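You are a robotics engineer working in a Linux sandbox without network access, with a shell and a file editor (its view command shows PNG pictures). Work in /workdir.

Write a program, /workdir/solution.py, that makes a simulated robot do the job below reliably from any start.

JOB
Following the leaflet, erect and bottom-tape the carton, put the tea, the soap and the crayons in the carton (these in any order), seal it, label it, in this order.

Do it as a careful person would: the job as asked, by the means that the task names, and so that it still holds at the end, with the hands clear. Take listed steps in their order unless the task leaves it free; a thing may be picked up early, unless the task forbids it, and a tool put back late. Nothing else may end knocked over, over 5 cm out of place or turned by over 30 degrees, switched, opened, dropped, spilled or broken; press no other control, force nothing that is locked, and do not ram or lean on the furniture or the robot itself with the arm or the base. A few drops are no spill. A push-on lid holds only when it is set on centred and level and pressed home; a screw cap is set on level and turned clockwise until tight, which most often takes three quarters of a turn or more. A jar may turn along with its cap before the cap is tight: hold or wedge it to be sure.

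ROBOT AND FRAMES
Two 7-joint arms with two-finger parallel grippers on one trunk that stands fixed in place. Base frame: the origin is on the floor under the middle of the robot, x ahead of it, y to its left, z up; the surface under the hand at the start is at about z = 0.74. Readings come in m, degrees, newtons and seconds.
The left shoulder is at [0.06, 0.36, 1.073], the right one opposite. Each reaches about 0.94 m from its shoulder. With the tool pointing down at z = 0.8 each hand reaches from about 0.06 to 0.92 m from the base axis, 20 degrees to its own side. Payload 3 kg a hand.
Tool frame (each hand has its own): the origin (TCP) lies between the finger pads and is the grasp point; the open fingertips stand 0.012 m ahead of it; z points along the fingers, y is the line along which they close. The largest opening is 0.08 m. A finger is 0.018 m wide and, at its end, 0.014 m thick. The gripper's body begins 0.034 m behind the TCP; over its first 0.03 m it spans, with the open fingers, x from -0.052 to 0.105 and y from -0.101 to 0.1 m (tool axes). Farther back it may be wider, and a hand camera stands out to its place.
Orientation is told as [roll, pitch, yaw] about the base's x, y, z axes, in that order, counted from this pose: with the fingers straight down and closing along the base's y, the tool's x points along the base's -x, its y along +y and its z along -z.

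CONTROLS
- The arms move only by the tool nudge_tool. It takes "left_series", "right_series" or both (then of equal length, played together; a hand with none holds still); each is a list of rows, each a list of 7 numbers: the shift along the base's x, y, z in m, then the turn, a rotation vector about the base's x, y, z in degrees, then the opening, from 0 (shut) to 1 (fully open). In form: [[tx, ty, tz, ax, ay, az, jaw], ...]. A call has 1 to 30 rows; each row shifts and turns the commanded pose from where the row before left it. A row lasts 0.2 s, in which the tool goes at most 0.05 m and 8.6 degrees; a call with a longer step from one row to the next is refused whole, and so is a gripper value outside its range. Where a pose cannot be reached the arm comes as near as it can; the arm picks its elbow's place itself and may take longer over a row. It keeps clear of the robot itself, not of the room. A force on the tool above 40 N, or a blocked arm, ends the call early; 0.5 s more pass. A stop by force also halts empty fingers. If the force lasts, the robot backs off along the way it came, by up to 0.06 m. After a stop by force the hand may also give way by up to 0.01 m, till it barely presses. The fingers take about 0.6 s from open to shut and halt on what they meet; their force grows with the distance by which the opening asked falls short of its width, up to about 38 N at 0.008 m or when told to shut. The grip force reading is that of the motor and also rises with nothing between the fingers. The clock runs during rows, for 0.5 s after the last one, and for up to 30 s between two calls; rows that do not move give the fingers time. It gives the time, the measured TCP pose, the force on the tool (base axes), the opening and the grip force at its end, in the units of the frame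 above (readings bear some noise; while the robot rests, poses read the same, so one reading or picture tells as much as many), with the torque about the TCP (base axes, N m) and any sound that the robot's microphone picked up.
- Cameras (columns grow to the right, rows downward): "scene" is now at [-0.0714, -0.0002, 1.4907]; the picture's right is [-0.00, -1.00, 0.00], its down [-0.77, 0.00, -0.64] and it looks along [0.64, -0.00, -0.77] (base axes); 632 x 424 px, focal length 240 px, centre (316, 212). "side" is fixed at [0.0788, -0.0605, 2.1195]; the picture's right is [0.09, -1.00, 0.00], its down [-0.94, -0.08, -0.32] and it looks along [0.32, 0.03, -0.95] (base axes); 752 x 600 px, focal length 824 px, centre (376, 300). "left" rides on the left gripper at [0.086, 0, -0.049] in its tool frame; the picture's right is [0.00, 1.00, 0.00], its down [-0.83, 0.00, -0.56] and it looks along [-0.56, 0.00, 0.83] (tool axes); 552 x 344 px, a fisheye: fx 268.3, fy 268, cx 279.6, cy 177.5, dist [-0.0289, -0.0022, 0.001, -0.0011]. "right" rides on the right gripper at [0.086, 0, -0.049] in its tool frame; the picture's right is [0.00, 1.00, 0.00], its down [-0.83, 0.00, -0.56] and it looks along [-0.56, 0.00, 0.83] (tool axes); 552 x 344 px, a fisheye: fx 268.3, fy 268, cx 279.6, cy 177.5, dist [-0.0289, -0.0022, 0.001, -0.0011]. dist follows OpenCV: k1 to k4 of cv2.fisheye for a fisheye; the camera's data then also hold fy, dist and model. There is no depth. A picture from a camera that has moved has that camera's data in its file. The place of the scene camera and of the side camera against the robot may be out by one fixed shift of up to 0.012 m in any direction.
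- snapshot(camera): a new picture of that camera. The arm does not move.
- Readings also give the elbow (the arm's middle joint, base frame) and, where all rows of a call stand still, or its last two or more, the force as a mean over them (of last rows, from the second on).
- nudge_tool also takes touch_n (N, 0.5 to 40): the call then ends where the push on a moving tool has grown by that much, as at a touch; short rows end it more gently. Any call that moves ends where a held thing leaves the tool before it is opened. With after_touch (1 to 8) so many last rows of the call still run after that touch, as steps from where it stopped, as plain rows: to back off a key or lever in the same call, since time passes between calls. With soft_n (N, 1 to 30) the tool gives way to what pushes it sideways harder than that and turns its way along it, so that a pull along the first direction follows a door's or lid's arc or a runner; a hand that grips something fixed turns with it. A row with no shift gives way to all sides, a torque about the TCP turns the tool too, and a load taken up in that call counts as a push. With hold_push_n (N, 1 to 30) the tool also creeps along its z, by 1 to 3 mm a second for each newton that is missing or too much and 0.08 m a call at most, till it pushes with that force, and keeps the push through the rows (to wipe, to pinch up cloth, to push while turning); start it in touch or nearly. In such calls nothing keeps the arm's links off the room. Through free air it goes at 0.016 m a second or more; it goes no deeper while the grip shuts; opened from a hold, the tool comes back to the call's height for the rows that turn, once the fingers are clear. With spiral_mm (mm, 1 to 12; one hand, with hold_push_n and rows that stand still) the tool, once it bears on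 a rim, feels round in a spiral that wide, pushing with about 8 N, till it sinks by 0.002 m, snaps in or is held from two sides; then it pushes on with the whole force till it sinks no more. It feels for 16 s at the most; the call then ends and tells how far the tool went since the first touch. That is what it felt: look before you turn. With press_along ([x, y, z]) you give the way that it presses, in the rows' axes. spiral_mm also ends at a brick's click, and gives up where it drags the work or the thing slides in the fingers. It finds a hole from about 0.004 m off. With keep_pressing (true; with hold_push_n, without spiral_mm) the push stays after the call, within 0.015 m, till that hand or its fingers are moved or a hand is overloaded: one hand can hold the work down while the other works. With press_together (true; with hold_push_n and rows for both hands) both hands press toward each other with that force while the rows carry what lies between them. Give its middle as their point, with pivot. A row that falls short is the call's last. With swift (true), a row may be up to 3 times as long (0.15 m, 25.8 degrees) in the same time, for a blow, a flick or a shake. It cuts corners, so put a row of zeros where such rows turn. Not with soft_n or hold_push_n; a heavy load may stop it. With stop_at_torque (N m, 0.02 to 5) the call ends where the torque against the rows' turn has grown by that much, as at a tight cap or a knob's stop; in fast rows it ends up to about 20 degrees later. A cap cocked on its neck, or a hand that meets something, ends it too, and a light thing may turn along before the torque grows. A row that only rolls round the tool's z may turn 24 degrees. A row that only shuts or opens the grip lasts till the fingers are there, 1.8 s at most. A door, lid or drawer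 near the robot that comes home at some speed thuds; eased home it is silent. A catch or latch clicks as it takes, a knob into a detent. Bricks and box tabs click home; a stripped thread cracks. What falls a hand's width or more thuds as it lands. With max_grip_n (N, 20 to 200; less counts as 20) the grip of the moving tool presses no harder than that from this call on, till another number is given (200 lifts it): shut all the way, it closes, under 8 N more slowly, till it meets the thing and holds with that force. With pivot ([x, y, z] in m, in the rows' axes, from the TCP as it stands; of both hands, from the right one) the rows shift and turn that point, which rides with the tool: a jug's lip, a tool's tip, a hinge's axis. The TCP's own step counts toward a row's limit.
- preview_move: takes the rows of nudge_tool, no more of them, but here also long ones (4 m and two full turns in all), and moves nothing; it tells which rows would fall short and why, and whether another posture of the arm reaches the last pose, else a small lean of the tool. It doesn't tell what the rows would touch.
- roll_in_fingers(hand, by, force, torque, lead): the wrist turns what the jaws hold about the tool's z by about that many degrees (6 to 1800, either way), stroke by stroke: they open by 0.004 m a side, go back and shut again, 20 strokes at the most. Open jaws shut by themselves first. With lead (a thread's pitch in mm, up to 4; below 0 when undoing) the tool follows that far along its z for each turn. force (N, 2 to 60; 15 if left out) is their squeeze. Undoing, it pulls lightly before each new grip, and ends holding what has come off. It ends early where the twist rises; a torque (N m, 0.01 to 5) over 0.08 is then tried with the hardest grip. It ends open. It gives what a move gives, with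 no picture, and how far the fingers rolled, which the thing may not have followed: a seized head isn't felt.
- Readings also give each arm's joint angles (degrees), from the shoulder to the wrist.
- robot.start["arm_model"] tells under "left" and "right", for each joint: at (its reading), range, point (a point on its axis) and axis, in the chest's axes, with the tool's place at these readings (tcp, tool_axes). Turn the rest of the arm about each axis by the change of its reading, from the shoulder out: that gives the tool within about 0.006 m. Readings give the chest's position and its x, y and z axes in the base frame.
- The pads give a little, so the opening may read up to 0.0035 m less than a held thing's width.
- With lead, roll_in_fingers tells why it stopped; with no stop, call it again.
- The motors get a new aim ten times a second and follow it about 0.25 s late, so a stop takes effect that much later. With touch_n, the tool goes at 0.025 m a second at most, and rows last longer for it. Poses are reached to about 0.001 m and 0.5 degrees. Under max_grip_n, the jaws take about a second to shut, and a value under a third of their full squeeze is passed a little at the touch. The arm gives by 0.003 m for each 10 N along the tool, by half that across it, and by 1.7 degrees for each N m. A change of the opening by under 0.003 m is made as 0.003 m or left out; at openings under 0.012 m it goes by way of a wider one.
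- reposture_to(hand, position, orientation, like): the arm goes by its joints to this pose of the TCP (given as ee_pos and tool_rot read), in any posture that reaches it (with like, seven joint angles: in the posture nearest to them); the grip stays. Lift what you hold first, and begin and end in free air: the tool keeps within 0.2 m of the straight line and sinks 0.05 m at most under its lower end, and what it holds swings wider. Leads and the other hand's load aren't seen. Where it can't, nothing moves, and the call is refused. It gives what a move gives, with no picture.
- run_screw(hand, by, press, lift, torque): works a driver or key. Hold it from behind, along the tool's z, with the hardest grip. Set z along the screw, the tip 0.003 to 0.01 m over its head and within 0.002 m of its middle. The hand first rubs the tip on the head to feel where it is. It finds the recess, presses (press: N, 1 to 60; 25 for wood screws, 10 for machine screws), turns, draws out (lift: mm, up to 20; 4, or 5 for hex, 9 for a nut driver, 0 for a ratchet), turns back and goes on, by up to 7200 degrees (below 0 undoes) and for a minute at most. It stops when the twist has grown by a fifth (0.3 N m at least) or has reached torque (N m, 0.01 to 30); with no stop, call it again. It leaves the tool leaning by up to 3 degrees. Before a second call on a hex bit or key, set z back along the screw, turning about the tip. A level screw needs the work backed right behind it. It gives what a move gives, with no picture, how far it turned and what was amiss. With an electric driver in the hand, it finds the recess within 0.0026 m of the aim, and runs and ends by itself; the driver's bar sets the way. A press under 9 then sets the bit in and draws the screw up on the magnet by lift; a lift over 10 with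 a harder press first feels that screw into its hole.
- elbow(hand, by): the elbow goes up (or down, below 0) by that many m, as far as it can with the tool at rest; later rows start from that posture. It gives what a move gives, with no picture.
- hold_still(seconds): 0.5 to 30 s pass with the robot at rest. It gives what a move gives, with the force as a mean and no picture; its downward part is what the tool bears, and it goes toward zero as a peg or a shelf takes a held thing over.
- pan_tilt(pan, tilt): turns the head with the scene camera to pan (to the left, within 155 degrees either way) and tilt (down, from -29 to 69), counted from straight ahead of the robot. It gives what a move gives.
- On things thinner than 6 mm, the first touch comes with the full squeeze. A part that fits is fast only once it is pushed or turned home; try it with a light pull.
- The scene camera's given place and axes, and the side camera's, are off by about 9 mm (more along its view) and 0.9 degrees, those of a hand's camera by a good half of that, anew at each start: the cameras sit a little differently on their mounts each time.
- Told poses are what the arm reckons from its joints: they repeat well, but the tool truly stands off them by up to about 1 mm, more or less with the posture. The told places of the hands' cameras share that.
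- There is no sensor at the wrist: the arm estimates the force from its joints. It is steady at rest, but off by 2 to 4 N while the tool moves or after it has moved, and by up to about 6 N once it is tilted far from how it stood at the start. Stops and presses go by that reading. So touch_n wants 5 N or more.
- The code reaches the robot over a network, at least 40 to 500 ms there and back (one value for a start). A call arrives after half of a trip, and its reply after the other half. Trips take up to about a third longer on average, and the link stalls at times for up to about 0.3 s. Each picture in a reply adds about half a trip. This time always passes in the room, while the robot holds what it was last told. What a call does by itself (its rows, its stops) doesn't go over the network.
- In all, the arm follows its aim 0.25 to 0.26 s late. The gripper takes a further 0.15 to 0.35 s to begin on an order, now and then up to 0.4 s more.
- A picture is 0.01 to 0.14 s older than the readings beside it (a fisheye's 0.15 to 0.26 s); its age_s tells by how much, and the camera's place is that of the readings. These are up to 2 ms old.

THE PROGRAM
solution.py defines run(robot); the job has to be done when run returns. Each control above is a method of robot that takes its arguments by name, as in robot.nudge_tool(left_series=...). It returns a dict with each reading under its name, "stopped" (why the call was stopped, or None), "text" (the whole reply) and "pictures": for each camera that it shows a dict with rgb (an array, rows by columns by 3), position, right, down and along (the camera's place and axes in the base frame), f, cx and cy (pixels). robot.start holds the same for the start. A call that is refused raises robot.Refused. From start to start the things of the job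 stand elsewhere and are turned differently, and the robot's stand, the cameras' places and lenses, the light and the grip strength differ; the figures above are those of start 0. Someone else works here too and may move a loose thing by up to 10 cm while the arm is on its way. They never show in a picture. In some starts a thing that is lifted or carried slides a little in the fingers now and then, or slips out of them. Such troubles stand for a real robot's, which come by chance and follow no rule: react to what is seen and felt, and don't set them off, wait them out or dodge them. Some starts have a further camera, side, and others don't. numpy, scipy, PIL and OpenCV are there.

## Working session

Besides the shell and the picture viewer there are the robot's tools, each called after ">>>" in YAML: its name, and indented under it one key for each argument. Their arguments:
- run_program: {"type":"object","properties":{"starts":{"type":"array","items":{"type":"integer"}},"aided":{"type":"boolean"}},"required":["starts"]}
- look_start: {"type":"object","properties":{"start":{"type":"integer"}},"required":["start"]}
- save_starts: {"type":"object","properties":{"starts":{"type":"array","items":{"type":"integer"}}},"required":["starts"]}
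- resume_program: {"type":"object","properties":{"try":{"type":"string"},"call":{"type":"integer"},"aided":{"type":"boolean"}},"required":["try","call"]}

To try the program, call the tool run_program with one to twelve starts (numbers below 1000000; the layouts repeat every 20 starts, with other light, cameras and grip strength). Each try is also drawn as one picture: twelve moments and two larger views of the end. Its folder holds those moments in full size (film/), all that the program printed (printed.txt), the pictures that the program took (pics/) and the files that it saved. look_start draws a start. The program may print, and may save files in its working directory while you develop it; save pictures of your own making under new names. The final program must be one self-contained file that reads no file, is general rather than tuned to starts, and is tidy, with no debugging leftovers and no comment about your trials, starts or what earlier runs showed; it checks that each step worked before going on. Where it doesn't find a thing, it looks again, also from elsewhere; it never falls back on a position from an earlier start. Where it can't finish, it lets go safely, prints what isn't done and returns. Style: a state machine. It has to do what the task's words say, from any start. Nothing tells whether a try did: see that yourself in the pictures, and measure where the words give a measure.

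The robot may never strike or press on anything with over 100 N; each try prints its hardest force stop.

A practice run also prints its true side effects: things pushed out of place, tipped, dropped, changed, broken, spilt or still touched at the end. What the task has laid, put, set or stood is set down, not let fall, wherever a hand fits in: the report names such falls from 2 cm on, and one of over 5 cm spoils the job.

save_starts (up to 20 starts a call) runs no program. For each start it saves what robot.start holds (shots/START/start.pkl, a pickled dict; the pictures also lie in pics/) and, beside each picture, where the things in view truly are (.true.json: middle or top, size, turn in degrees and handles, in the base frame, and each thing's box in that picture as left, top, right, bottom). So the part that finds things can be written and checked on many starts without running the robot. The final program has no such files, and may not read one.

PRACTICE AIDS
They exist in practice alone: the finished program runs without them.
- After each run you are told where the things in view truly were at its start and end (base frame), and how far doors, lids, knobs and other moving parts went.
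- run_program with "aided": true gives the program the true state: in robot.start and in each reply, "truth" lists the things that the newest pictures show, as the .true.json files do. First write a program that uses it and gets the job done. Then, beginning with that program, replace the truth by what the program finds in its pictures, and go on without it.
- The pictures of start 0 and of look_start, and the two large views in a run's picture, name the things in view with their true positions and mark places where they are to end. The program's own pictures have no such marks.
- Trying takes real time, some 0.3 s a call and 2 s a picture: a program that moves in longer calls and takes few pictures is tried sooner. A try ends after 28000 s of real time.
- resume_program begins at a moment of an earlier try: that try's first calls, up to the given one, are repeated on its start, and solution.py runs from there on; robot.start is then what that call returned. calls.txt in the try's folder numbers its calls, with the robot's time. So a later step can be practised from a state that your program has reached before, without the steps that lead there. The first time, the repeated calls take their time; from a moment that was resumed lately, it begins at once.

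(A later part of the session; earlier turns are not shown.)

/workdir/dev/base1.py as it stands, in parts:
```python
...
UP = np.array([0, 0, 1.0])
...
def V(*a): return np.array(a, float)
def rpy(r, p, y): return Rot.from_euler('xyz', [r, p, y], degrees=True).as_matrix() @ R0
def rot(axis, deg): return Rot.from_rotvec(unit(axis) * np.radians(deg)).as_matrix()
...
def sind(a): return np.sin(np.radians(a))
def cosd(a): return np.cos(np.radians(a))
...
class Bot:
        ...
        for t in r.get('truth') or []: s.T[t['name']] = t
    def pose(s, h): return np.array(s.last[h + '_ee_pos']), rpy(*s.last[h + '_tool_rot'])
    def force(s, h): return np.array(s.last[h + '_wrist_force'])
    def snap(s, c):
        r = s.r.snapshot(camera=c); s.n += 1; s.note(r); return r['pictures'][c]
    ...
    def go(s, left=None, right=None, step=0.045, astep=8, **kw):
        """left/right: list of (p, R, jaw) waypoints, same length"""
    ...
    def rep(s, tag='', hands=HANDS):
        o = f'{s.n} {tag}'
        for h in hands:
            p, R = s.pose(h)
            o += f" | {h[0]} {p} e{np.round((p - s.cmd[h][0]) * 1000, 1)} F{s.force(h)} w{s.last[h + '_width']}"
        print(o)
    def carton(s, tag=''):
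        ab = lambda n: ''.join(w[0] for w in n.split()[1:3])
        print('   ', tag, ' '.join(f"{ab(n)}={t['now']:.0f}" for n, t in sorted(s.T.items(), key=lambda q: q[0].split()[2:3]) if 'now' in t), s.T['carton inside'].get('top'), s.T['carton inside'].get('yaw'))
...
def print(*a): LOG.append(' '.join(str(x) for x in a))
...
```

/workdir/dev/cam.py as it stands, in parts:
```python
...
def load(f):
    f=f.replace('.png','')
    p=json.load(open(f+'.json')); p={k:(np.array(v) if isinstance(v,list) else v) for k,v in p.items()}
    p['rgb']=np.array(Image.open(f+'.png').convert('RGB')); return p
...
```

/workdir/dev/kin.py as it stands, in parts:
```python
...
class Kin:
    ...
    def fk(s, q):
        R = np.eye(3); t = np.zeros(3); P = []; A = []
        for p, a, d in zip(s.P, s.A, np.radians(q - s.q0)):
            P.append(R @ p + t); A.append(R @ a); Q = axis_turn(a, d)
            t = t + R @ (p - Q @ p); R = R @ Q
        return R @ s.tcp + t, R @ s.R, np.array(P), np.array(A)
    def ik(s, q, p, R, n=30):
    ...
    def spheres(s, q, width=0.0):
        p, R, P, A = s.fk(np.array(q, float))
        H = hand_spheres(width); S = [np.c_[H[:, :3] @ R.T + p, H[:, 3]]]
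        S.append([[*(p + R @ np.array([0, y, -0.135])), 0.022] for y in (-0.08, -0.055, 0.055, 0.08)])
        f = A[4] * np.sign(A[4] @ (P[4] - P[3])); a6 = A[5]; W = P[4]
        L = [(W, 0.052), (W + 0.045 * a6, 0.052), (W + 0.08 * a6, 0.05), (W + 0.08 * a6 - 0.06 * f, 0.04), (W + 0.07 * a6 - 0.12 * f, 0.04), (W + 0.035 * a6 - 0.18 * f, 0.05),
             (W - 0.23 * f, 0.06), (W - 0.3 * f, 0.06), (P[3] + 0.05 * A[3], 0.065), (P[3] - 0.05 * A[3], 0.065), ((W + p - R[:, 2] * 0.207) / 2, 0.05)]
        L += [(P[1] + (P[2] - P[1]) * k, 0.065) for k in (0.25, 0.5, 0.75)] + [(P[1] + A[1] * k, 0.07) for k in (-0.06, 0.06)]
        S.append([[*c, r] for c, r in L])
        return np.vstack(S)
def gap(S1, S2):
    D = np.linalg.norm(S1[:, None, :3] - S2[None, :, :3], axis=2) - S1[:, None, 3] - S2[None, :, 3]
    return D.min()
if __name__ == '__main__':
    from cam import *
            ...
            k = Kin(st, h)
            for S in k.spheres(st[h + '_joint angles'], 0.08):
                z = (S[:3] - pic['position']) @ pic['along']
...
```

View /tmp/a.png

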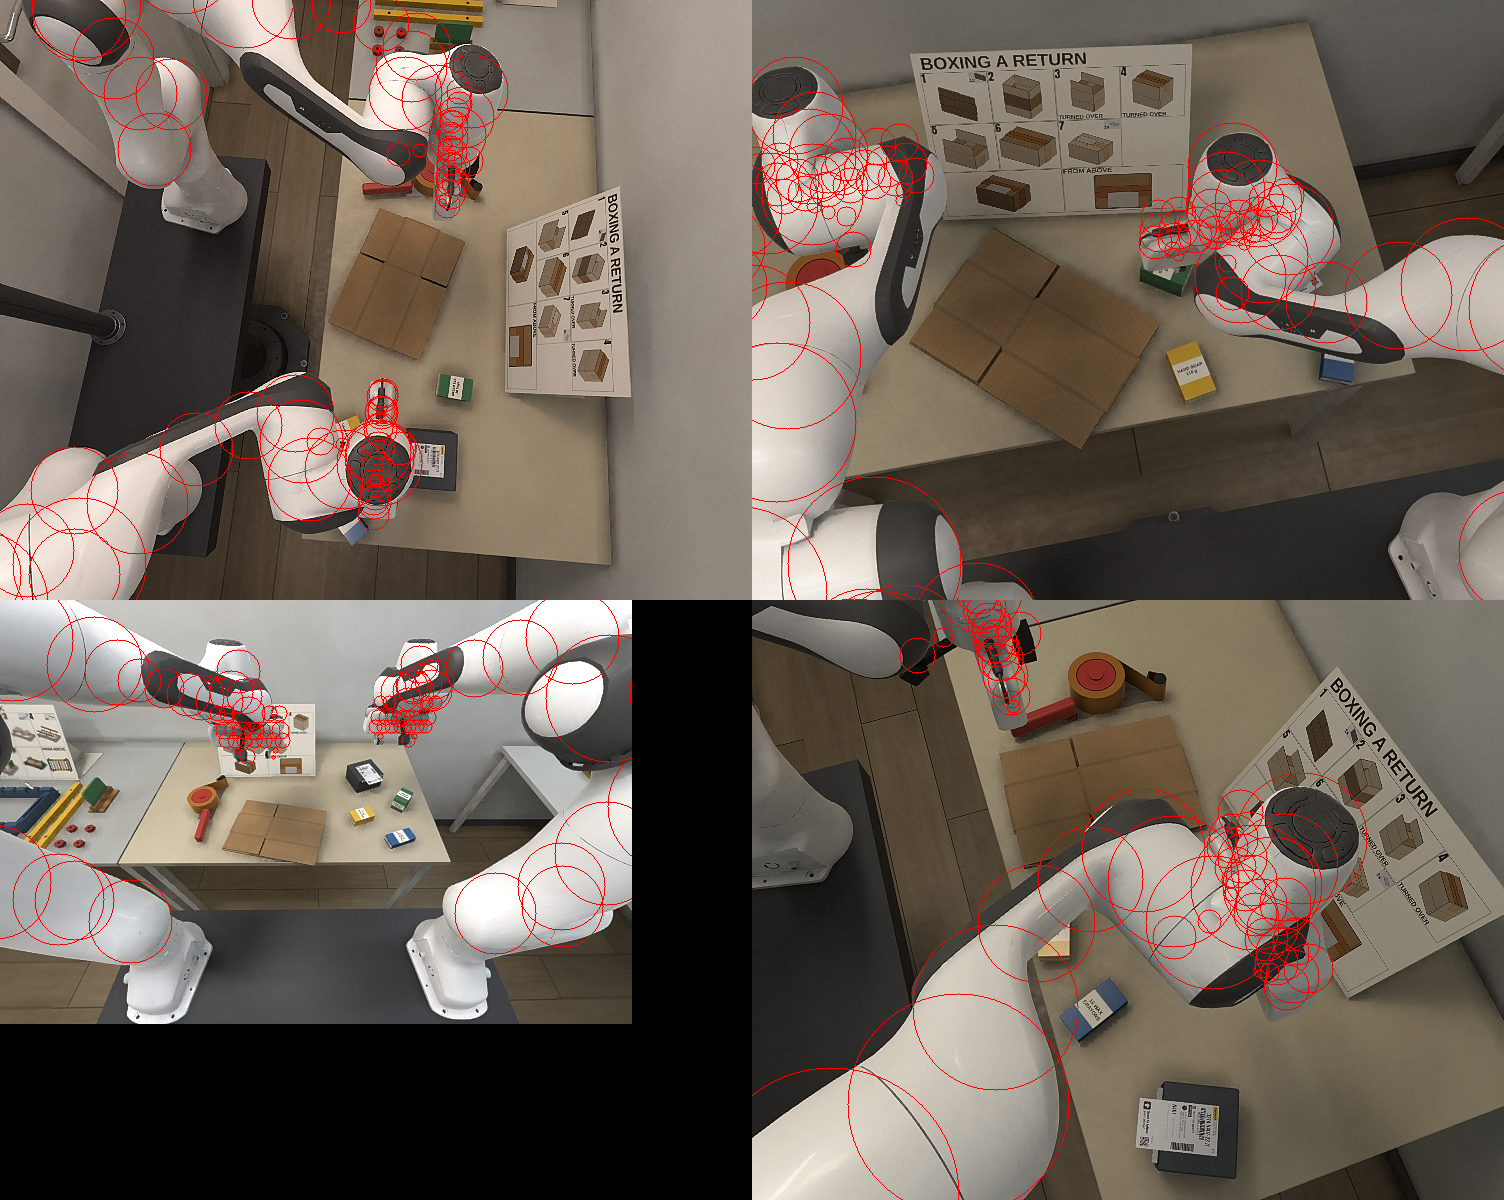

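```bash
cd /workdir/dev; python3 - <<'EOF'
s=open('kin.py').read()
s=s.replace("a6 = A[5]; W","a6 = A[5] * (1 if s.h == 'right' else -1); W")
s=s.replace("((W + p - R[:, 2] * 0.207) / 2, 0.05)]","((W + p - R[:, 2] * 0.207) / 2, 0.05)]")
open('kin.py','w').write(s)
EOF
cat > dry.py <<'EOF'
"""kinematic dry run: dry.py start"""
import sys, pickle, json, glob, numpy as np, os
from kin import *
R0 = np.diag([-1.0, 1.0, -1.0])
class Fake:
    class Refused(Exception): pass
    def __init__(s, i):
        s.start = pickle.load(open(f'/workdir/shots/{i}/start.pkl', 'rb')); T = {}
        for f in glob.glob(f'/workdir/shots/{i}/pics/*.true.json'):
            for t in json.load(open(f))['things']: T[t['name']] = t
        s.start['truth'] = list(T.values()); s.H = ('left', 'right'); s.n = 0
        s.k = {h: Kin(s.start, h) for h in s.H}; s.q = {h: s.k[h].q0.copy() for h in s.H}
        s.c = {h: s.k[h].fk(s.q[h])[:2] for h in s.H}; s.w = {h: 0.08 for h in s.H}
    def reply(s):
        r = dict(s.start); r['text'] = 'time'
        for h in s.H:
            p, R = s.k[h].fk(s.q[h])[:2]; r[h + '_ee_pos'] = list(p); r[h + '_tool_rot'] = list(Rot.from_matrix(R @ R0).as_euler('xyz', degrees=True))
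            r[h + '_joint angles'] = list(s.q[h]); r[h + '_width'] = s.w[h]
        return r
    def snapshot(s, camera): s.n += 1; return s.start
    def hold_still(s, seconds): s.n += 1; return s.reply()
    def nudge_tool(s, **kw):
        s.n += 1; rows = {h: kw[h + '_series'] for h in s.H if h + '_series' in kw}; g = 1; z = 1; err = 0; m = 999
        for i in range(len(next(iter(rows.values())))):
            for h in rows:
                r = np.array(rows[h][i]); s.c[h] = s.c[h][0] + r[:3], Rot.from_rotvec(r[3:6], degrees=True).as_matrix() @ s.c[h][1]; s.w[h] = 0.08 * r[6]
                s.q[h], e = s.k[h].ik(s.q[h], *s.c[h]); err = max(err, e); m = min(m, np.abs(s.q[h][:, None] - s.k[h].lim).min())
            S = [s.k[h].spheres(s.q[h], s.w[h]) for h in s.H]; g = min(g, gap(*S)); z = min(z, *[(a[:, 2] - a[:, 3])[a[:, 3] > 0.0115].min() - 0.74 for a in S])
        if g < 0.015 or z < 0.02 or err > 0.001 or m < 5 or '-v' in sys.argv:
            sys.stdout.write(f'call {s.n}: gap {g:.3f} table {z:.3f} err {err:.3f} lim {m:.0f} ' + ' '.join(str(np.round(s.q[h]).astype(int)) for h in rows) + '\n')
        return s.reply()
if __name__ == '__main__':
    G = {}; exec(compile(open('/workdir/solution.py').read(), 'solution.py', 'exec'), G); os.chdir('/tmp'); G['run'](Fake(int(sys.argv[1])))
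    t = open('/tmp/log.txt').read()
    if 'Traceback' in t: print(t[t.index('Traceback'):])
EOF
cat > e7.py <<'EOF'
def main(b):
    c = V(0.639, 0.247, 0.74); ex = V(cosd(-88), sind(-88), 0); ey = np.cross(UP, ex)
    b.go(left=[([0.5, 0.45, 1.05], rpy(0, 0, -88), 0.6)], right=[([0.55, -0.2, 1.0], rpy(0, 0, 92), 0.6)])
    b.snap('side'); b.snap('scene')
    pad = V(-0.009, 0, 0.008)
    def P(m, d, t, dz=0.004):
        RL = rot(ey, -t) @ rpy(0, 0, -88); RR = rot(ey, t) @ rpy(0, 0, 92)
        return dict(left=[(m - ex * d / 2 - RL @ pad, RL)], right=[(m + ex * d / 2 - RR @ pad, RR)])
    m = c + ex * 0.07 + UP * 0.0055
    b.go(**P(m + UP * 0.1, 0.36, 0)); b.go(**P(m, 0.36, 0)); b.rep()
    b.go(**P(m, 0.329, 0), step=0.005); b.rep(); b.carton()
    m = m + UP * 0.12
    b.go(**P(m, 0.329, 0), step=0.02); b.rep(); b.carton()
    m = V(0.55, 0.08, 0.95)
    b.go(**P(m, 0.329, 0), step=0.02); b.rep(); b.carton()
    b.go(**P(m, 0.329, 20), astep=3); b.rep(); b.carton()
    for d in (0.32, 0.315, 0.31, 0.307, 0.304):
        b.go(**P(m, d, 20), step=0.002); b.rep(d); b.carton()
    b.snap('scene')
    if b.T['carton left wall']['now'] < 10: return
    for d, t in ((0.29, 25), (0.27, 30), (0.25, 35), (0.23, 40)):
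        b.go(**P(m, d, t), step=0.003); b.rep(d); b.carton()
    b.snap('scene')
EOF
cat base1.py e7.py > ../solution.py; python3 dry.py 10
```

```text
(no output)
```

>>> run_program:
  starts: [10]
  aided: true

```text
start 10: the program ran to its end; ended at 19 s after 15 calls; force stops 1, the hardest at 42 N; side effects: none; picture: runs/012_start10/film.png
truly, at the start (base frame, m): tea middle [0.734, -0.096, 0.77], turned 19.0 degrees; carton inside top [0.594, 0.245, 0.813], turned -88.0 degrees; soap middle [0.515, -0.2, 0.757], turned -90.0 degrees; crayons middle [0.497, -0.355, 0.754], turned -38.0 degrees; return waybill middle [0.665, -0.24, 0.815], turned -90.0 degrees; carton left bottom flap middle [0.555, 0.274, 0.748], turned to 0.0 degrees (shut 90.0, open 0.0); carton front bottom flap middle [0.552, 0.244, 0.742], turned to 0.0 degrees (shut 90.0, open 0.0); carton left wall middle [0.637, 0.277, 0.748], turned to 2.0 degrees (shut 90.0, open 0.0); carton back bottom flap middle [0.557, 0.104, 0.751], turned to 0.0 degrees (shut 90.0, open 0.0); label feeder middle [0.691, -0.24, 0.777], turned -90.0 degrees; carton right bottom flap middle [0.562, 0.074, 0.744], turned to -0.0 degrees (shut 90.0, open 0.0); red tape gun middle [0.634, 0.454, 0.769], turned 10.0 degrees; carton back wall middle [0.644, 0.107, 0.751], turned to 178.0 degrees (shut 90.0, open 0.0); carton left top flap middle [0.72, 0.28, 0.748], turned to 0.0 degrees (shut 90.0, open 0.0); carton front top flap middle [0.725, 0.25, 0.742], turned to 0.0 degrees (shut 90.0, open 0.0); carton right wall middle [0.645, 0.077, 0.744], turned to 2.0 degrees (shut 90.0, open 0.0)
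truly, at the end (base frame, m): tea middle [0.734, -0.096, 0.77], turned 19.0 degrees; carton inside top [0.507, 0.141, 0.813], turned -87.0 degrees; soap middle [0.515, -0.2, 0.757], turned -90.0 degrees; crayons middle [0.497, -0.355, 0.754], turned -38.0 degrees; return waybill middle [0.665, -0.24, 0.815], turned -90.0 degrees; carton right wall middle [0.559, -0.027, 0.744], turned to 2.0 degrees (shut 90.0, open 0.0); carton left wall middle [0.55, 0.173, 0.748], turned to 2.0 degrees (shut 90.0, open 0.0); carton back wall middle [0.557, 0.004, 0.751], turned to 178.0 degrees (shut 90.0, open 0.0); carton right bottom flap middle [0.476, -0.03, 0.745], turned to 0.7 degrees (shut 90.0, open 0.0); carton left top flap middle [0.632, 0.177, 0.748], turned to -0.3 degrees (shut 90.0, open 0.0); carton left bottom flap middle [0.467, 0.17, 0.748], turned to -0.4 degrees (shut 90.0, open 0.0); carton right top flap middle [0.641, -0.023, 0.745], turned to 1.0 degrees (shut 90.0, open 0.0); carton back bottom flap middle [0.471, 0.0, 0.751], turned to -0.3 degrees (shut 90.0, open 0.0); carton back top flap middle [0.644, 0.008, 0.751], turned to -0.6 degrees (shut 90.0, open 0.0); carton front top flap middle [0.637, 0.147, 0.742], turned to 0.7 degrees (shut 90.0, open 0.0); carton front bottom flap middle [0.465, 0.14, 0.742], turned to 0.8 degrees (shut 90.0, open 0.0)
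truly, parts that move: carton left bottom flap turns from 90 (shut) to 0 (open) degrees: 0 at the start, -0.4 to 0 on the way, -0.4 at the end; carton front bottom flap turns from 90 (shut) to 0 (open) degrees: 0 at the start, 0 to 0.9 on the way, 0.8 at the end; carton left wall turns from 90 (shut) to 0 (open) degrees: 2 at the start, 2 to 2 on the way, 2 at the end; carton back bottom flap turns from 90 (shut) to 0 (open) degrees: 0 at the start, -0.3 to 0 on the way, -0.3 at the end; carton right bottom flap turns from 90 (shut) to 0 (open) degrees: -0 at the start, -0 to 0.7 on the way, 0.7 at the end; carton back wall turns from 90 (shut) to 0 (open) degrees: 178 at the start, 178 to 178 on the way, 178 at the end; carton left top flap turns from 90 (shut) to 0 (open) degrees: 0 at the start, -0.3 to 0 on the way, -0.3 at the end; carton front top flap turns from 90 (shut) to 0 (open) degrees: 0 at the start, 0 to 0.8 on the way, 0.7 at the end
```

```bash
cd /workdir; bash L
```

```text
/workdir/runs/012_start10
5  | l [0.6354 0.3664 0.7528] e[ 0.6  0.5 -0.7] F[-1.1 -0.4  1.2] w0.0479 | r [ 0.6471 -0.0124  0.7522] e[-0.9 -0.6 -1.3] F[0.3 1.1 0.5] w0.0479
6  | l [0.636 0.356 0.754] e[0.6 5.6 0.5] F[ 0.1 10.3  1.3] w0.0479 | r [ 0.648  -0.0016  0.7535] e[ 0.5 -5.2  0. ] F[ -0.4 -11.4   3.9] w0.0482
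     lb=0 fb=0 bb=0 rb=-0 lt=0 ft=0 bt=0 lw=2 bw=178 rw=2 [0.595, 0.245, 0.814] -88.0
7  | l [0.6353 0.3556 0.8718] e[-0.1  5.2 -1.7] F[ 1.5 10.1 -1.8] w0.0479 | r [ 0.6477 -0.0021  0.8717] e[ 0.2 -5.7 -1.8] F[-0.2 -9.2 -0.6] w0.0482
     lb=0 fb=0 bb=0 rb=-0 lt=0 ft=0 bt=0 lw=2 bw=178 rw=2 [0.594, 0.244, 0.932] -88.0
8  | l [0.5445 0.2591 0.9565] e[ 0.6  5.7 -1.5] F[ 0.6 13.   0.1] w0.0479 | r [ 0.556  -0.0983  0.9566] e[-0.1 -4.9 -1.4] F[  0.8 -11.2   0.1] w0.0482
     lb=0 fb=0 bb=0 rb=-0 lt=0 ft=0 bt=0 lw=2 bw=178 rw=2 [0.503, 0.148, 1.017] -88.0
9  | l [0.5456 0.2618 0.9548] e[1.7 6.2 0.4] F[ 0.8 12.4 -1. ] w0.0479 | r [ 0.5571 -0.1015  0.9536] e[ 1.  -5.9 -0.8] F[  0.2 -13.    1.6] w0.0482
     lb=0 fb=0 bb=0 rb=-0 lt=0 ft=0 bt=0 lw=2 bw=178 rw=2 [0.504, 0.147, 1.018] -88.0
10 0.32 | l [0.5461 0.2616 0.9546] e[ 2.1 10.5  0.2] F[ 0.2 24.  -0.8] w0.0479 | r [ 0.557  -0.1015  0.954 ] e[  1.  -10.4  -0.4] F[  1.2 -23.3   1. ] w0.0482
     lb=0 fb=0 bb=0 rb=-0 lt=0 ft=0 bt=0 lw=2 bw=178 rw=2 [0.505, 0.147, 1.018] -88.0
11 0.315 | l [0.546  0.2618 0.955 ] e[ 1.9 13.2  0.6] F[-0.4 29.5 -0.2] w0.0479 | r [ 0.5576 -0.1013  0.9538] e[  1.7 -12.7  -0.6] F[  0.9 -29.2   1.2] w0.0482
     lb=0 fb=0 bb=0 rb=-0 lt=0 ft=0 bt=0 lw=2 bw=178 rw=2 [0.505, 0.147, 1.019] -88.0
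12 0.31 | l [0.5464 0.2615 0.9543] e[ 2.2 15.4 -0.1] F[-0.5 35.3  0.2] w0.0479 | r [ 0.5587 -0.1012  0.9548] e[  2.9 -15.1   0.4] F[  0.4 -35.9   1.8] w0.0482
     lb=0 fb=0 bb=0 rb=-0 lt=0 ft=0 bt=0 lw=2 bw=178 rw=2 [0.505, 0.147, 1.018] -88.0
13 0.307 | l [0.5465 0.2618 0.9546] e[ 2.2 17.2  0.2] F[-0.7 38.8 -0.3] w0.0479 | r [ 0.5594 -0.1007  0.9551] e[  3.7 -16.1   0.7] F[  0.  -39.5   2. ] w0.0482
     lb=0 fb=0 bb=0 rb=-0 lt=0 ft=0 bt=0 lw=2 bw=178 rw=2 [0.506, 0.147, 1.019] -88.0
  STOP 14 stopped in row 1 (right hand): the force on the tool passed its limit at 42 N (the reading
14 0.304 | l [0.5465 0.2612 0.9543] e[0. 0. 0.] F[0.6 0.1 0.3] w0.0479 | r [ 0.5592 -0.1002  0.9547] e[0. 0. 0.] F[ 0.6 -0.2  1.8] w0.0479
     lb=-0 fb=1 bb=-0 rb=1 lt=-0 ft=1 bt=-1 lw=2 bw=178 rw=2 [0.508, 0.138, 0.82] -87.0
```

```bash
cd /workdir; ls; ls dev runs; cat dev/base1.py
```

```text
L
dev
pics
runs
shots
solution.py
start0
dev:
base0.py
base1.py
cam.py
dry.py
e1.py
e2.py
e3.py
e4.py
e5.py
e6.py
e7.py
kin.py
mont.py

runs:
002_start10
003_start10
004_start10
005_start10
006_start10
007_start10
008_start10
009_start14
010_start14
011_start14
012_start10
import numpy as np, cv2, pickle
from scipy.spatial.transform import Rotation as Rot
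np.set_printoptions(precision=4, suppress=True, linewidth=200)
R0 = np.diag([-1.0, 1.0, -1.0])
UP = np.array([0, 0, 1.0])
HANDS = ('left', 'right')
def V(*a): return np.array(a, float)
def rpy(r, p, y): return Rot.from_euler('xyz', [r, p, y], degrees=True).as_matrix() @ R0
def rot(axis, deg): return Rot.from_rotvec(unit(axis) * np.radians(deg)).as_matrix()
def unit(v):
    v = np.asarray(v, float); return v / np.linalg.norm(v)
def tool(z, x):
    z = unit(z); x = np.array(x, float); x = unit(x - z * (x @ z)); return np.stack([x, np.cross(z, x), z], 1)
def sind(a): return np.sin(np.radians(a))
def cosd(a): return np.cos(np.radians(a))
CAM_P = np.array([0.086, 0, -0.049]); CAM_R = np.array([[0, 1, 0], [-0.827, 0, -0.562], [-0.562, 0, 0.827]]).T
def look_pose(eye, target, down):
    al = unit(np.array(target) - eye); d = np.array(down, float); d = unit(d - al * (d @ al)); r = np.cross(d, al)
    R = np.stack([r, d, al], 1) @ CAM_R.T
    R = Rot.from_matrix(R).as_matrix()
    return np.array(eye) - R @ CAM_P, R
class Bot:
    def __init__(s, robot):
        s.r = robot; s.last = robot.start; s.T = {}; s.n = 0
        s.jaw = {h: min(1, robot.start[h + '_width'] / 0.08) if robot.start[h + '_grasp_force'] < 5 else 0.0 for h in HANDS}
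        s.cmd = {h: s.pose(h) for h in HANDS}
        s.note(robot.start)
    def note(s, r):
        for t in r.get('truth') or []: s.T[t['name']] = t
    def pose(s, h): return np.array(s.last[h + '_ee_pos']), rpy(*s.last[h + '_tool_rot'])
    def force(s, h): return np.array(s.last[h + '_wrist_force'])
    def snap(s, c):
        r = s.r.snapshot(camera=c); s.n += 1; s.note(r); return r['pictures'][c]
    def call(s, name, **kw):
        s.last = getattr(s.r, name)(**kw); s.n += 1; s.note(s.last); return s.last
    def go(s, left=None, right=None, step=0.045, astep=8, **kw):
        """left/right: list of (p, R, jaw) waypoints, same length"""
        W = {h: w for h, w in (('left', left), ('right', right)) if w is not None}
        rows = {h: [] for h in W}
        for i in range(len(next(iter(W.values())))):
            D = {}; n = 1
            for h in W:
                p, R, j = (list(W[h][i]) + [None, None])[:3]
                p0, Ra = s.cmd[h]
                p = p0 if p is None else np.array(p, float); R = Ra if R is None else R
                if j is not None: s.jaw[h] = j
                d = p - p0; rv = Rot.from_matrix(R @ Ra.T).as_rotvec(degrees=True)
                n = int(max(n, np.ceil(np.linalg.norm(d) / step), np.ceil(np.linalg.norm(rv) / astep)))
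                D[h] = d, rv; s.cmd[h] = p, R
            for h in W: rows[h] += [[*map(float, D[h][0] / n), *map(float, D[h][1] / n), float(s.jaw[h])]] * n
        N = len(rows[h])
        for k in range(0, N, 30):
            s.call('nudge_tool', **{h + '_series': rows[h][k:k + 30] for h in W}, **kw)
            extra = [l for l in s.last['text'].split('\n') if not l.startswith(('left_', 'right_', 'chest', 'head', 'time', 'stops so')) and 'allow a turn' not in l]
            if extra and not s.last['stopped']: print('  #', s.n, extra)
            if s.last['stopped']:
                print('  STOP', s.n, s.last['stopped'][:90])
                for h in W: s.cmd[h] = s.pose(h)
                return False
        if any('out of reach' in k for k in s.last):
            raise RuntimeError('SHORT')
            for h in W: s.cmd[h] = s.pose(h)
            return False
        return True
    def move(s, h, p=None, R=None, jaw=None, **kw): return s.go(**{h: [(p, R, jaw)]}, **kw)
    def rep(s, tag='', hands=HANDS):
        o = f'{s.n} {tag}'
        for h in hands:
            p, R = s.pose(h)
            o += f" | {h[0]} {p} e{np.round((p - s.cmd[h][0]) * 1000, 1)} F{s.force(h)} w{s.last[h + '_width']}"
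        print(o)
    def carton(s, tag=''):
        ab = lambda n: ''.join(w[0] for w in n.split()[1:3])
        print('   ', tag, ' '.join(f"{ab(n)}={t['now']:.0f}" for n, t in sorted(s.T.items(), key=lambda q: q[0].split()[2:3]) if 'now' in t), s.T['carton inside'].get('top'), s.T['carton inside'].get('yaw'))
import builtins, traceback
LOG = []
def print(*a): LOG.append(' '.join(str(x) for x in a))
def run(robot):
    try: main(Bot(robot))
    except Exception: print(traceback.format_exc())
    open('log.txt', 'w').write('\n'.join(LOG) + '\n')
```

```bash
cd /workdir; cat dev/cam.py; cat dev/kin.py; cat dev/dry.py; cat dev/e7.py
```

```text
import numpy as np, cv2, json
from PIL import Image
def load(f):
    f=f.replace('.png','')
    p=json.load(open(f+'.json')); p={k:(np.array(v) if isinstance(v,list) else v) for k,v in p.items()}
    p['rgb']=np.array(Image.open(f+'.png').convert('RGB')); return p
def project(p,X):
    d=np.asarray(X,float)-p['position']; x,y,z=d@p['right'],d@p['down'],d@p['along']
    if p.get('model')=='fisheye':
        r=np.hypot(x,y)+1e-12; t=np.arctan2(r,z); k=p['dist']; td=t*(1+k[0]*t**2+k[1]*t**4+k[2]*t**6+k[3]*t**8)
        return np.stack([p['cx']+p['f']*td*x/r,p['cy']+p['fy']*td*y/r],-1)
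    return np.stack([p['cx']+p['f']*x/z,p['cy']+p.get('fy',p['f'])*y/z],-1)
def ray(p,uv):
    uv=np.asarray(uv,float); x=(uv[...,0]-p['cx'])/p['f']; y=(uv[...,1]-p['cy'])/p.get('fy',p['f'])
    if p.get('model')=='fisheye':
        td=np.hypot(x,y)+1e-12; t=td.copy(); k=p['dist']
        for _ in range(10): t=td/(1+k[0]*t**2+k[1]*t**4+k[2]*t**6+k[3]*t**8)
        v=np.stack([np.sin(t)*x/td,np.sin(t)*y/td,np.cos(t)],-1)
    else: v=np.stack([x,y,np.ones_like(x)],-1); v/=np.linalg.norm(v,axis=-1,keepdims=True)
    return v@np.stack([p['right'],p['down'],p['along']])
def ortho(p,o,ex,ey,xr,yr,res,grid=0.01):
    xs=np.arange(*xr,res); ys=np.arange(yr[1],yr[0],-res)
    X=np.array(o)+xs[None,:,None]*np.array(ex)+ys[:,None,None]*np.array(ey)
    uv=project(p,X).astype(np.float32); im=cv2.remap(p['rgb'],uv[...,0],uv[...,1],cv2.INTER_CUBIC)
    im=(255*(im/255.)**0.6).astype(np.uint8)
    if grid:
        for gx in np.arange(np.ceil(xr[0]/grid),xr[1]/grid):
            cv2.putText(im,str(int(round(gx*grid*100))),(int((gx*grid-xr[0])/res)-5,10),0,0.35,(255,255,0))
            for gy in np.arange(np.ceil(yr[0]/grid),yr[1]/grid):
                cv2.circle(im,(int((gx*grid-xr[0])/res),int((yr[1]-gy*grid)/res)),1,(0,255,255),-1)
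        for gy in np.arange(np.ceil(yr[0]/grid),yr[1]/grid): cv2.putText(im,str(int(round(gy*grid*100))),(0,int((yr[1]-gy*grid)/res)+4),0,0.35,(255,255,0))
    return im
def tri(obs):
    A=np.zeros((3,3)); b=np.zeros(3)
    for p,uv in obs:
        d=ray(p,uv); M=np.eye(3)-np.outer(d,d); A+=M; b+=M@p['position']
    return np.linalg.solve(A,b)
def show(ims,cols=1):
    w=max(i.shape[1] for i in ims); h=max(i.shape[0] for i in ims)
    W=np.zeros((h*((len(ims)+cols-1)//cols),w*cols,3),np.uint8)
    for k,i in enumerate(ims): W[(k//cols)*h:(k//cols)*h+i.shape[0],(k%cols)*w:(k%cols)*w+i.shape[1]]=i if i.ndim==3 else i[...,None]
    Image.fromarray(W).save('/tmp/a.png')
def crop(p,u,v,r,s):
    im=p['rgb'][max(0,v-r):v+r,max(0,u-r):u+r]; im=(255*(im/255.)**0.5).astype(np.uint8)
    return cv2.resize(im,None,fx=s,fy=s,interpolation=cv2.INTER_CUBIC)
import numpy as np, pickle, cv2
from scipy.spatial.transform import Rotation as Rot
def axis_turn(a, t):
    K = np.array([[0, -a[2], a[1]], [a[2], 0, -a[0]], [-a[1], a[0], 0]])
    return np.eye(3) + np.sin(t) * K + (1 - np.cos(t)) * K @ K
def hand_spheres(width):
    S = []
    for y in (-0.08, -0.055, -0.028, 0, 0.028, 0.055, 0.08):
        S += [(0, y, -0.056, 0.023), (0, y * 0.95, -0.087, 0.026)]
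    S += [(-0.032, 0, -0.063, 0.027), (0.09, 0, -0.068, 0.022), (0.055, 0, -0.085, 0.012), (0, 0, -0.135, 0.046), (0, 0, -0.18, 0.046), (0, 0, -0.235, 0.05)]
    for s in (-1, 1):
        S += [(0, s * (width / 2 + 0.007), 0.003, 0.009), (0, s * (width / 2 + 0.016), -0.022, 0.011)]
    return np.array(S)
class Kin:
    def __init__(s, start, h):
        m = start['arm_model'][h]; c = np.array(start['chest position'])
        s.q0 = np.array(m['at']); s.lim = np.array(m['range']); s.P = np.array(m['point']) + c
        s.A = np.array(m['axis']); s.A /= np.linalg.norm(s.A, axis=1, keepdims=True)
        s.tcp = np.array(m['tcp']) + c; s.R = Rot.from_matrix(np.array(m['tool_axes']).T).as_matrix(); s.h = h
    def fk(s, q):
        R = np.eye(3); t = np.zeros(3); P = []; A = []
        for p, a, d in zip(s.P, s.A, np.radians(q - s.q0)):
            P.append(R @ p + t); A.append(R @ a); Q = axis_turn(a, d)
            t = t + R @ (p - Q @ p); R = R @ Q
        return R @ s.tcp + t, R @ s.R, np.array(P), np.array(A)
    def ik(s, q, p, R, n=30):
        q = np.array(q, float)
        for _ in range(n):
            p1, R1, P, A = s.fk(q)
            e = np.r_[p - p1, 0.3 * Rot.from_matrix(R @ R1.T).as_rotvec()]
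            if np.linalg.norm(e) < 2e-4: break
            J = np.c_[np.cross(A, p1 - P), 0.3 * A].T
            w = np.ones(7)
            for _ in range(3):
                Jw = J * w; dq = np.degrees(w * (Jw.T @ np.linalg.solve(Jw @ Jw.T + 1e-4 * np.eye(6), e)))
                dq *= min(1, 12 / np.abs(dq).max())
                out = ((q + dq < s.lim[:, 0]) | (q + dq > s.lim[:, 1])) & (w > 0.5)
                if not out.any(): break
                w[out] = 0.02
            q = np.clip(q + dq, s.lim[:, 0], s.lim[:, 1])
        return q, np.linalg.norm(e)
    def spheres(s, q, width=0.0):
        p, R, P, A = s.fk(np.array(q, float))
        H = hand_spheres(width); S = [np.c_[H[:, :3] @ R.T + p, H[:, 3]]]
        S.append([[*(p + R @ np.array([0, y, -0.135])), 0.022] for y in (-0.08, -0.055, 0.055, 0.08)])
        f = A[4] * np.sign(A[4] @ (P[4] - P[3])); a6 = A[5] * (1 if s.h == 'right' else -1); W = P[4]
        L = [(W, 0.052), (W + 0.045 * a6, 0.052), (W + 0.08 * a6, 0.05), (W + 0.08 * a6 - 0.06 * f, 0.04), (W + 0.07 * a6 - 0.12 * f, 0.04), (W + 0.035 * a6 - 0.18 * f, 0.05),
             (W - 0.23 * f, 0.06), (W - 0.3 * f, 0.06), (P[3] + 0.05 * A[3], 0.065), (P[3] - 0.05 * A[3], 0.065), ((W + p - R[:, 2] * 0.207) / 2, 0.05)]
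        L += [(P[1] + (P[2] - P[1]) * k, 0.065) for k in (0.25, 0.5, 0.75)] + [(P[1] + A[1] * k, 0.07) for k in (-0.06, 0.06)]
        S.append([[*c, r] for c, r in L])
        return np.vstack(S)
def gap(S1, S2):
    D = np.linalg.norm(S1[:, None, :3] - S2[None, :, :3], axis=2) - S1[:, None, 3] - S2[None, :, 3]
    return D.min()
if __name__ == '__main__':
    from cam import *
    ims = []
    for i, c in ((5, 'side'), (2, 'side'), (0, 'scene'), (16, 'side')):
        st = pickle.load(open(f'../shots/{i}/start.pkl', 'rb')); pic = st['pictures'][c]; im = pic['rgb'].copy()
        for h in ('left', 'right'):
            k = Kin(st, h)
            for S in k.spheres(st[h + '_joint angles'], 0.08):
                z = (S[:3] - pic['position']) @ pic['along']
                if z > 0.1: cv2.circle(im, tuple(map(int, project(pic, S[:3]))), int(S[3] * pic['f'] / z), (255, 0, 0), 1)
        ims.append(im)
    show(ims, 2)
"""kinematic dry run: dry.py start"""
import sys, pickle, json, glob, numpy as np, os
from kin import *
R0 = np.diag([-1.0, 1.0, -1.0])
class Fake:
    class Refused(Exception): pass
    def __init__(s, i):
        s.start = pickle.load(open(f'/workdir/shots/{i}/start.pkl', 'rb')); T = {}
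        for f in glob.glob(f'/workdir/shots/{i}/pics/*.true.json'):
            for t in json.load(open(f))['things']: T[t['name']] = t
        s.start['truth'] = list(T.values()); s.H = ('left', 'right'); s.n = 0
        s.k = {h: Kin(s.start, h) for h in s.H}; s.q = {h: s.k[h].q0.copy() for h in s.H}
        s.c = {h: s.k[h].fk(s.q[h])[:2] for h in s.H}; s.w = {h: 0.08 for h in s.H}
    def reply(s):
        r = dict(s.start); r['text'] = 'time'
        for h in s.H:
            p, R = s.k[h].fk(s.q[h])[:2]; r[h + '_ee_pos'] = list(p); r[h + '_tool_rot'] = list(Rot.from_matrix(R @ R0).as_euler('xyz', degrees=True))
            r[h + '_joint angles'] = list(s.q[h]); r[h + '_width'] = s.w[h]
        return r
    def snapshot(s, camera): s.n += 1; return s.start
    def hold_still(s, seconds): s.n += 1; return s.reply()
    def nudge_tool(s, **kw):
        s.n += 1; rows = {h: kw[h + '_series'] for h in s.H if h + '_series' in kw}; g = 1; z = 1; err = 0; m = 999
        for i in range(len(next(iter(rows.values())))):
            for h in rows:
                r = np.array(rows[h][i]); s.c[h] = s.c[h][0] + r[:3], Rot.from_rotvec(r[3:6], degrees=True).as_matrix() @ s.c[h][1]; s.w[h] = 0.08 * r[6]
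                s.q[h], e = s.k[h].ik(s.q[h], *s.c[h]); err = max(err, e); m = min(m, np.abs(s.q[h][:, None] - s.k[h].lim).min())
            S = [s.k[h].spheres(s.q[h], s.w[h]) for h in s.H]; g = min(g, gap(*S)); z = min(z, *[(a[:, 2] - a[:, 3])[a[:, 3] > 0.0115].min() - 0.74 for a in S])
        if g < 0.015 or z < 0.02 or err > 0.001 or m < 5 or '-v' in sys.argv:
            sys.stdout.write(f'call {s.n}: gap {g:.3f} table {z:.3f} err {err:.3f} lim {m:.0f} ' + ' '.join(str(np.round(s.q[h]).astype(int)) for h in rows) + '\n')
        return s.reply()
if __name__ == '__main__':
    G = {}; exec(compile(open('/workdir/solution.py').read(), 'solution.py', 'exec'), G); os.chdir('/tmp'); G['run'](Fake(int(sys.argv[1])))
    t = open('/tmp/log.txt').read()
    if 'Traceback' in t: print(t[t.index('Traceback'):])
def main(b):
    c = V(0.639, 0.247, 0.74); ex = V(cosd(-88), sind(-88), 0); ey = np.cross(UP, ex)
    b.go(left=[([0.5, 0.45, 1.05], rpy(0, 0, -88), 0.6)], right=[([0.55, -0.2, 1.0], rpy(0, 0, 92), 0.6)])
    b.snap('side'); b.snap('scene')
    pad = V(-0.009, 0, 0.008)
    def P(m, d, t, dz=0.004):
        RL = rot(ey, -t) @ rpy(0, 0, -88); RR = rot(ey, t) @ rpy(0, 0, 92)
        return dict(left=[(m - ex * d / 2 - RL @ pad, RL)], right=[(m + ex * d / 2 - RR @ pad, RR)])
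    m = c + ex * 0.07 + UP * 0.0055
    b.go(**P(m + UP * 0.1, 0.36, 0)); b.go(**P(m, 0.36, 0)); b.rep()
    b.go(**P(m, 0.329, 0), step=0.005); b.rep(); b.carton()
    m = m + UP * 0.12
    b.go(**P(m, 0.329, 0), step=0.02); b.rep(); b.carton()
    m = V(0.55, 0.08, 0.95)
    b.go(**P(m, 0.329, 0), step=0.02); b.rep(); b.carton()
    b.go(**P(m, 0.329, 20), astep=3); b.rep(); b.carton()
    for d in (0.32, 0.315, 0.31, 0.307, 0.304):
        b.go(**P(m, d, 20), step=0.002); b.rep(d); b.carton()
    b.snap('scene')
    if b.T['carton left wall']['now'] < 10: return
    for d, t in ((0.29, 25), (0.27, 30), (0.25, 35), (0.23, 40)):
        b.go(**P(m, d, t), step=0.003); b.rep(d); b.carton()
    b.snap('scene')
```

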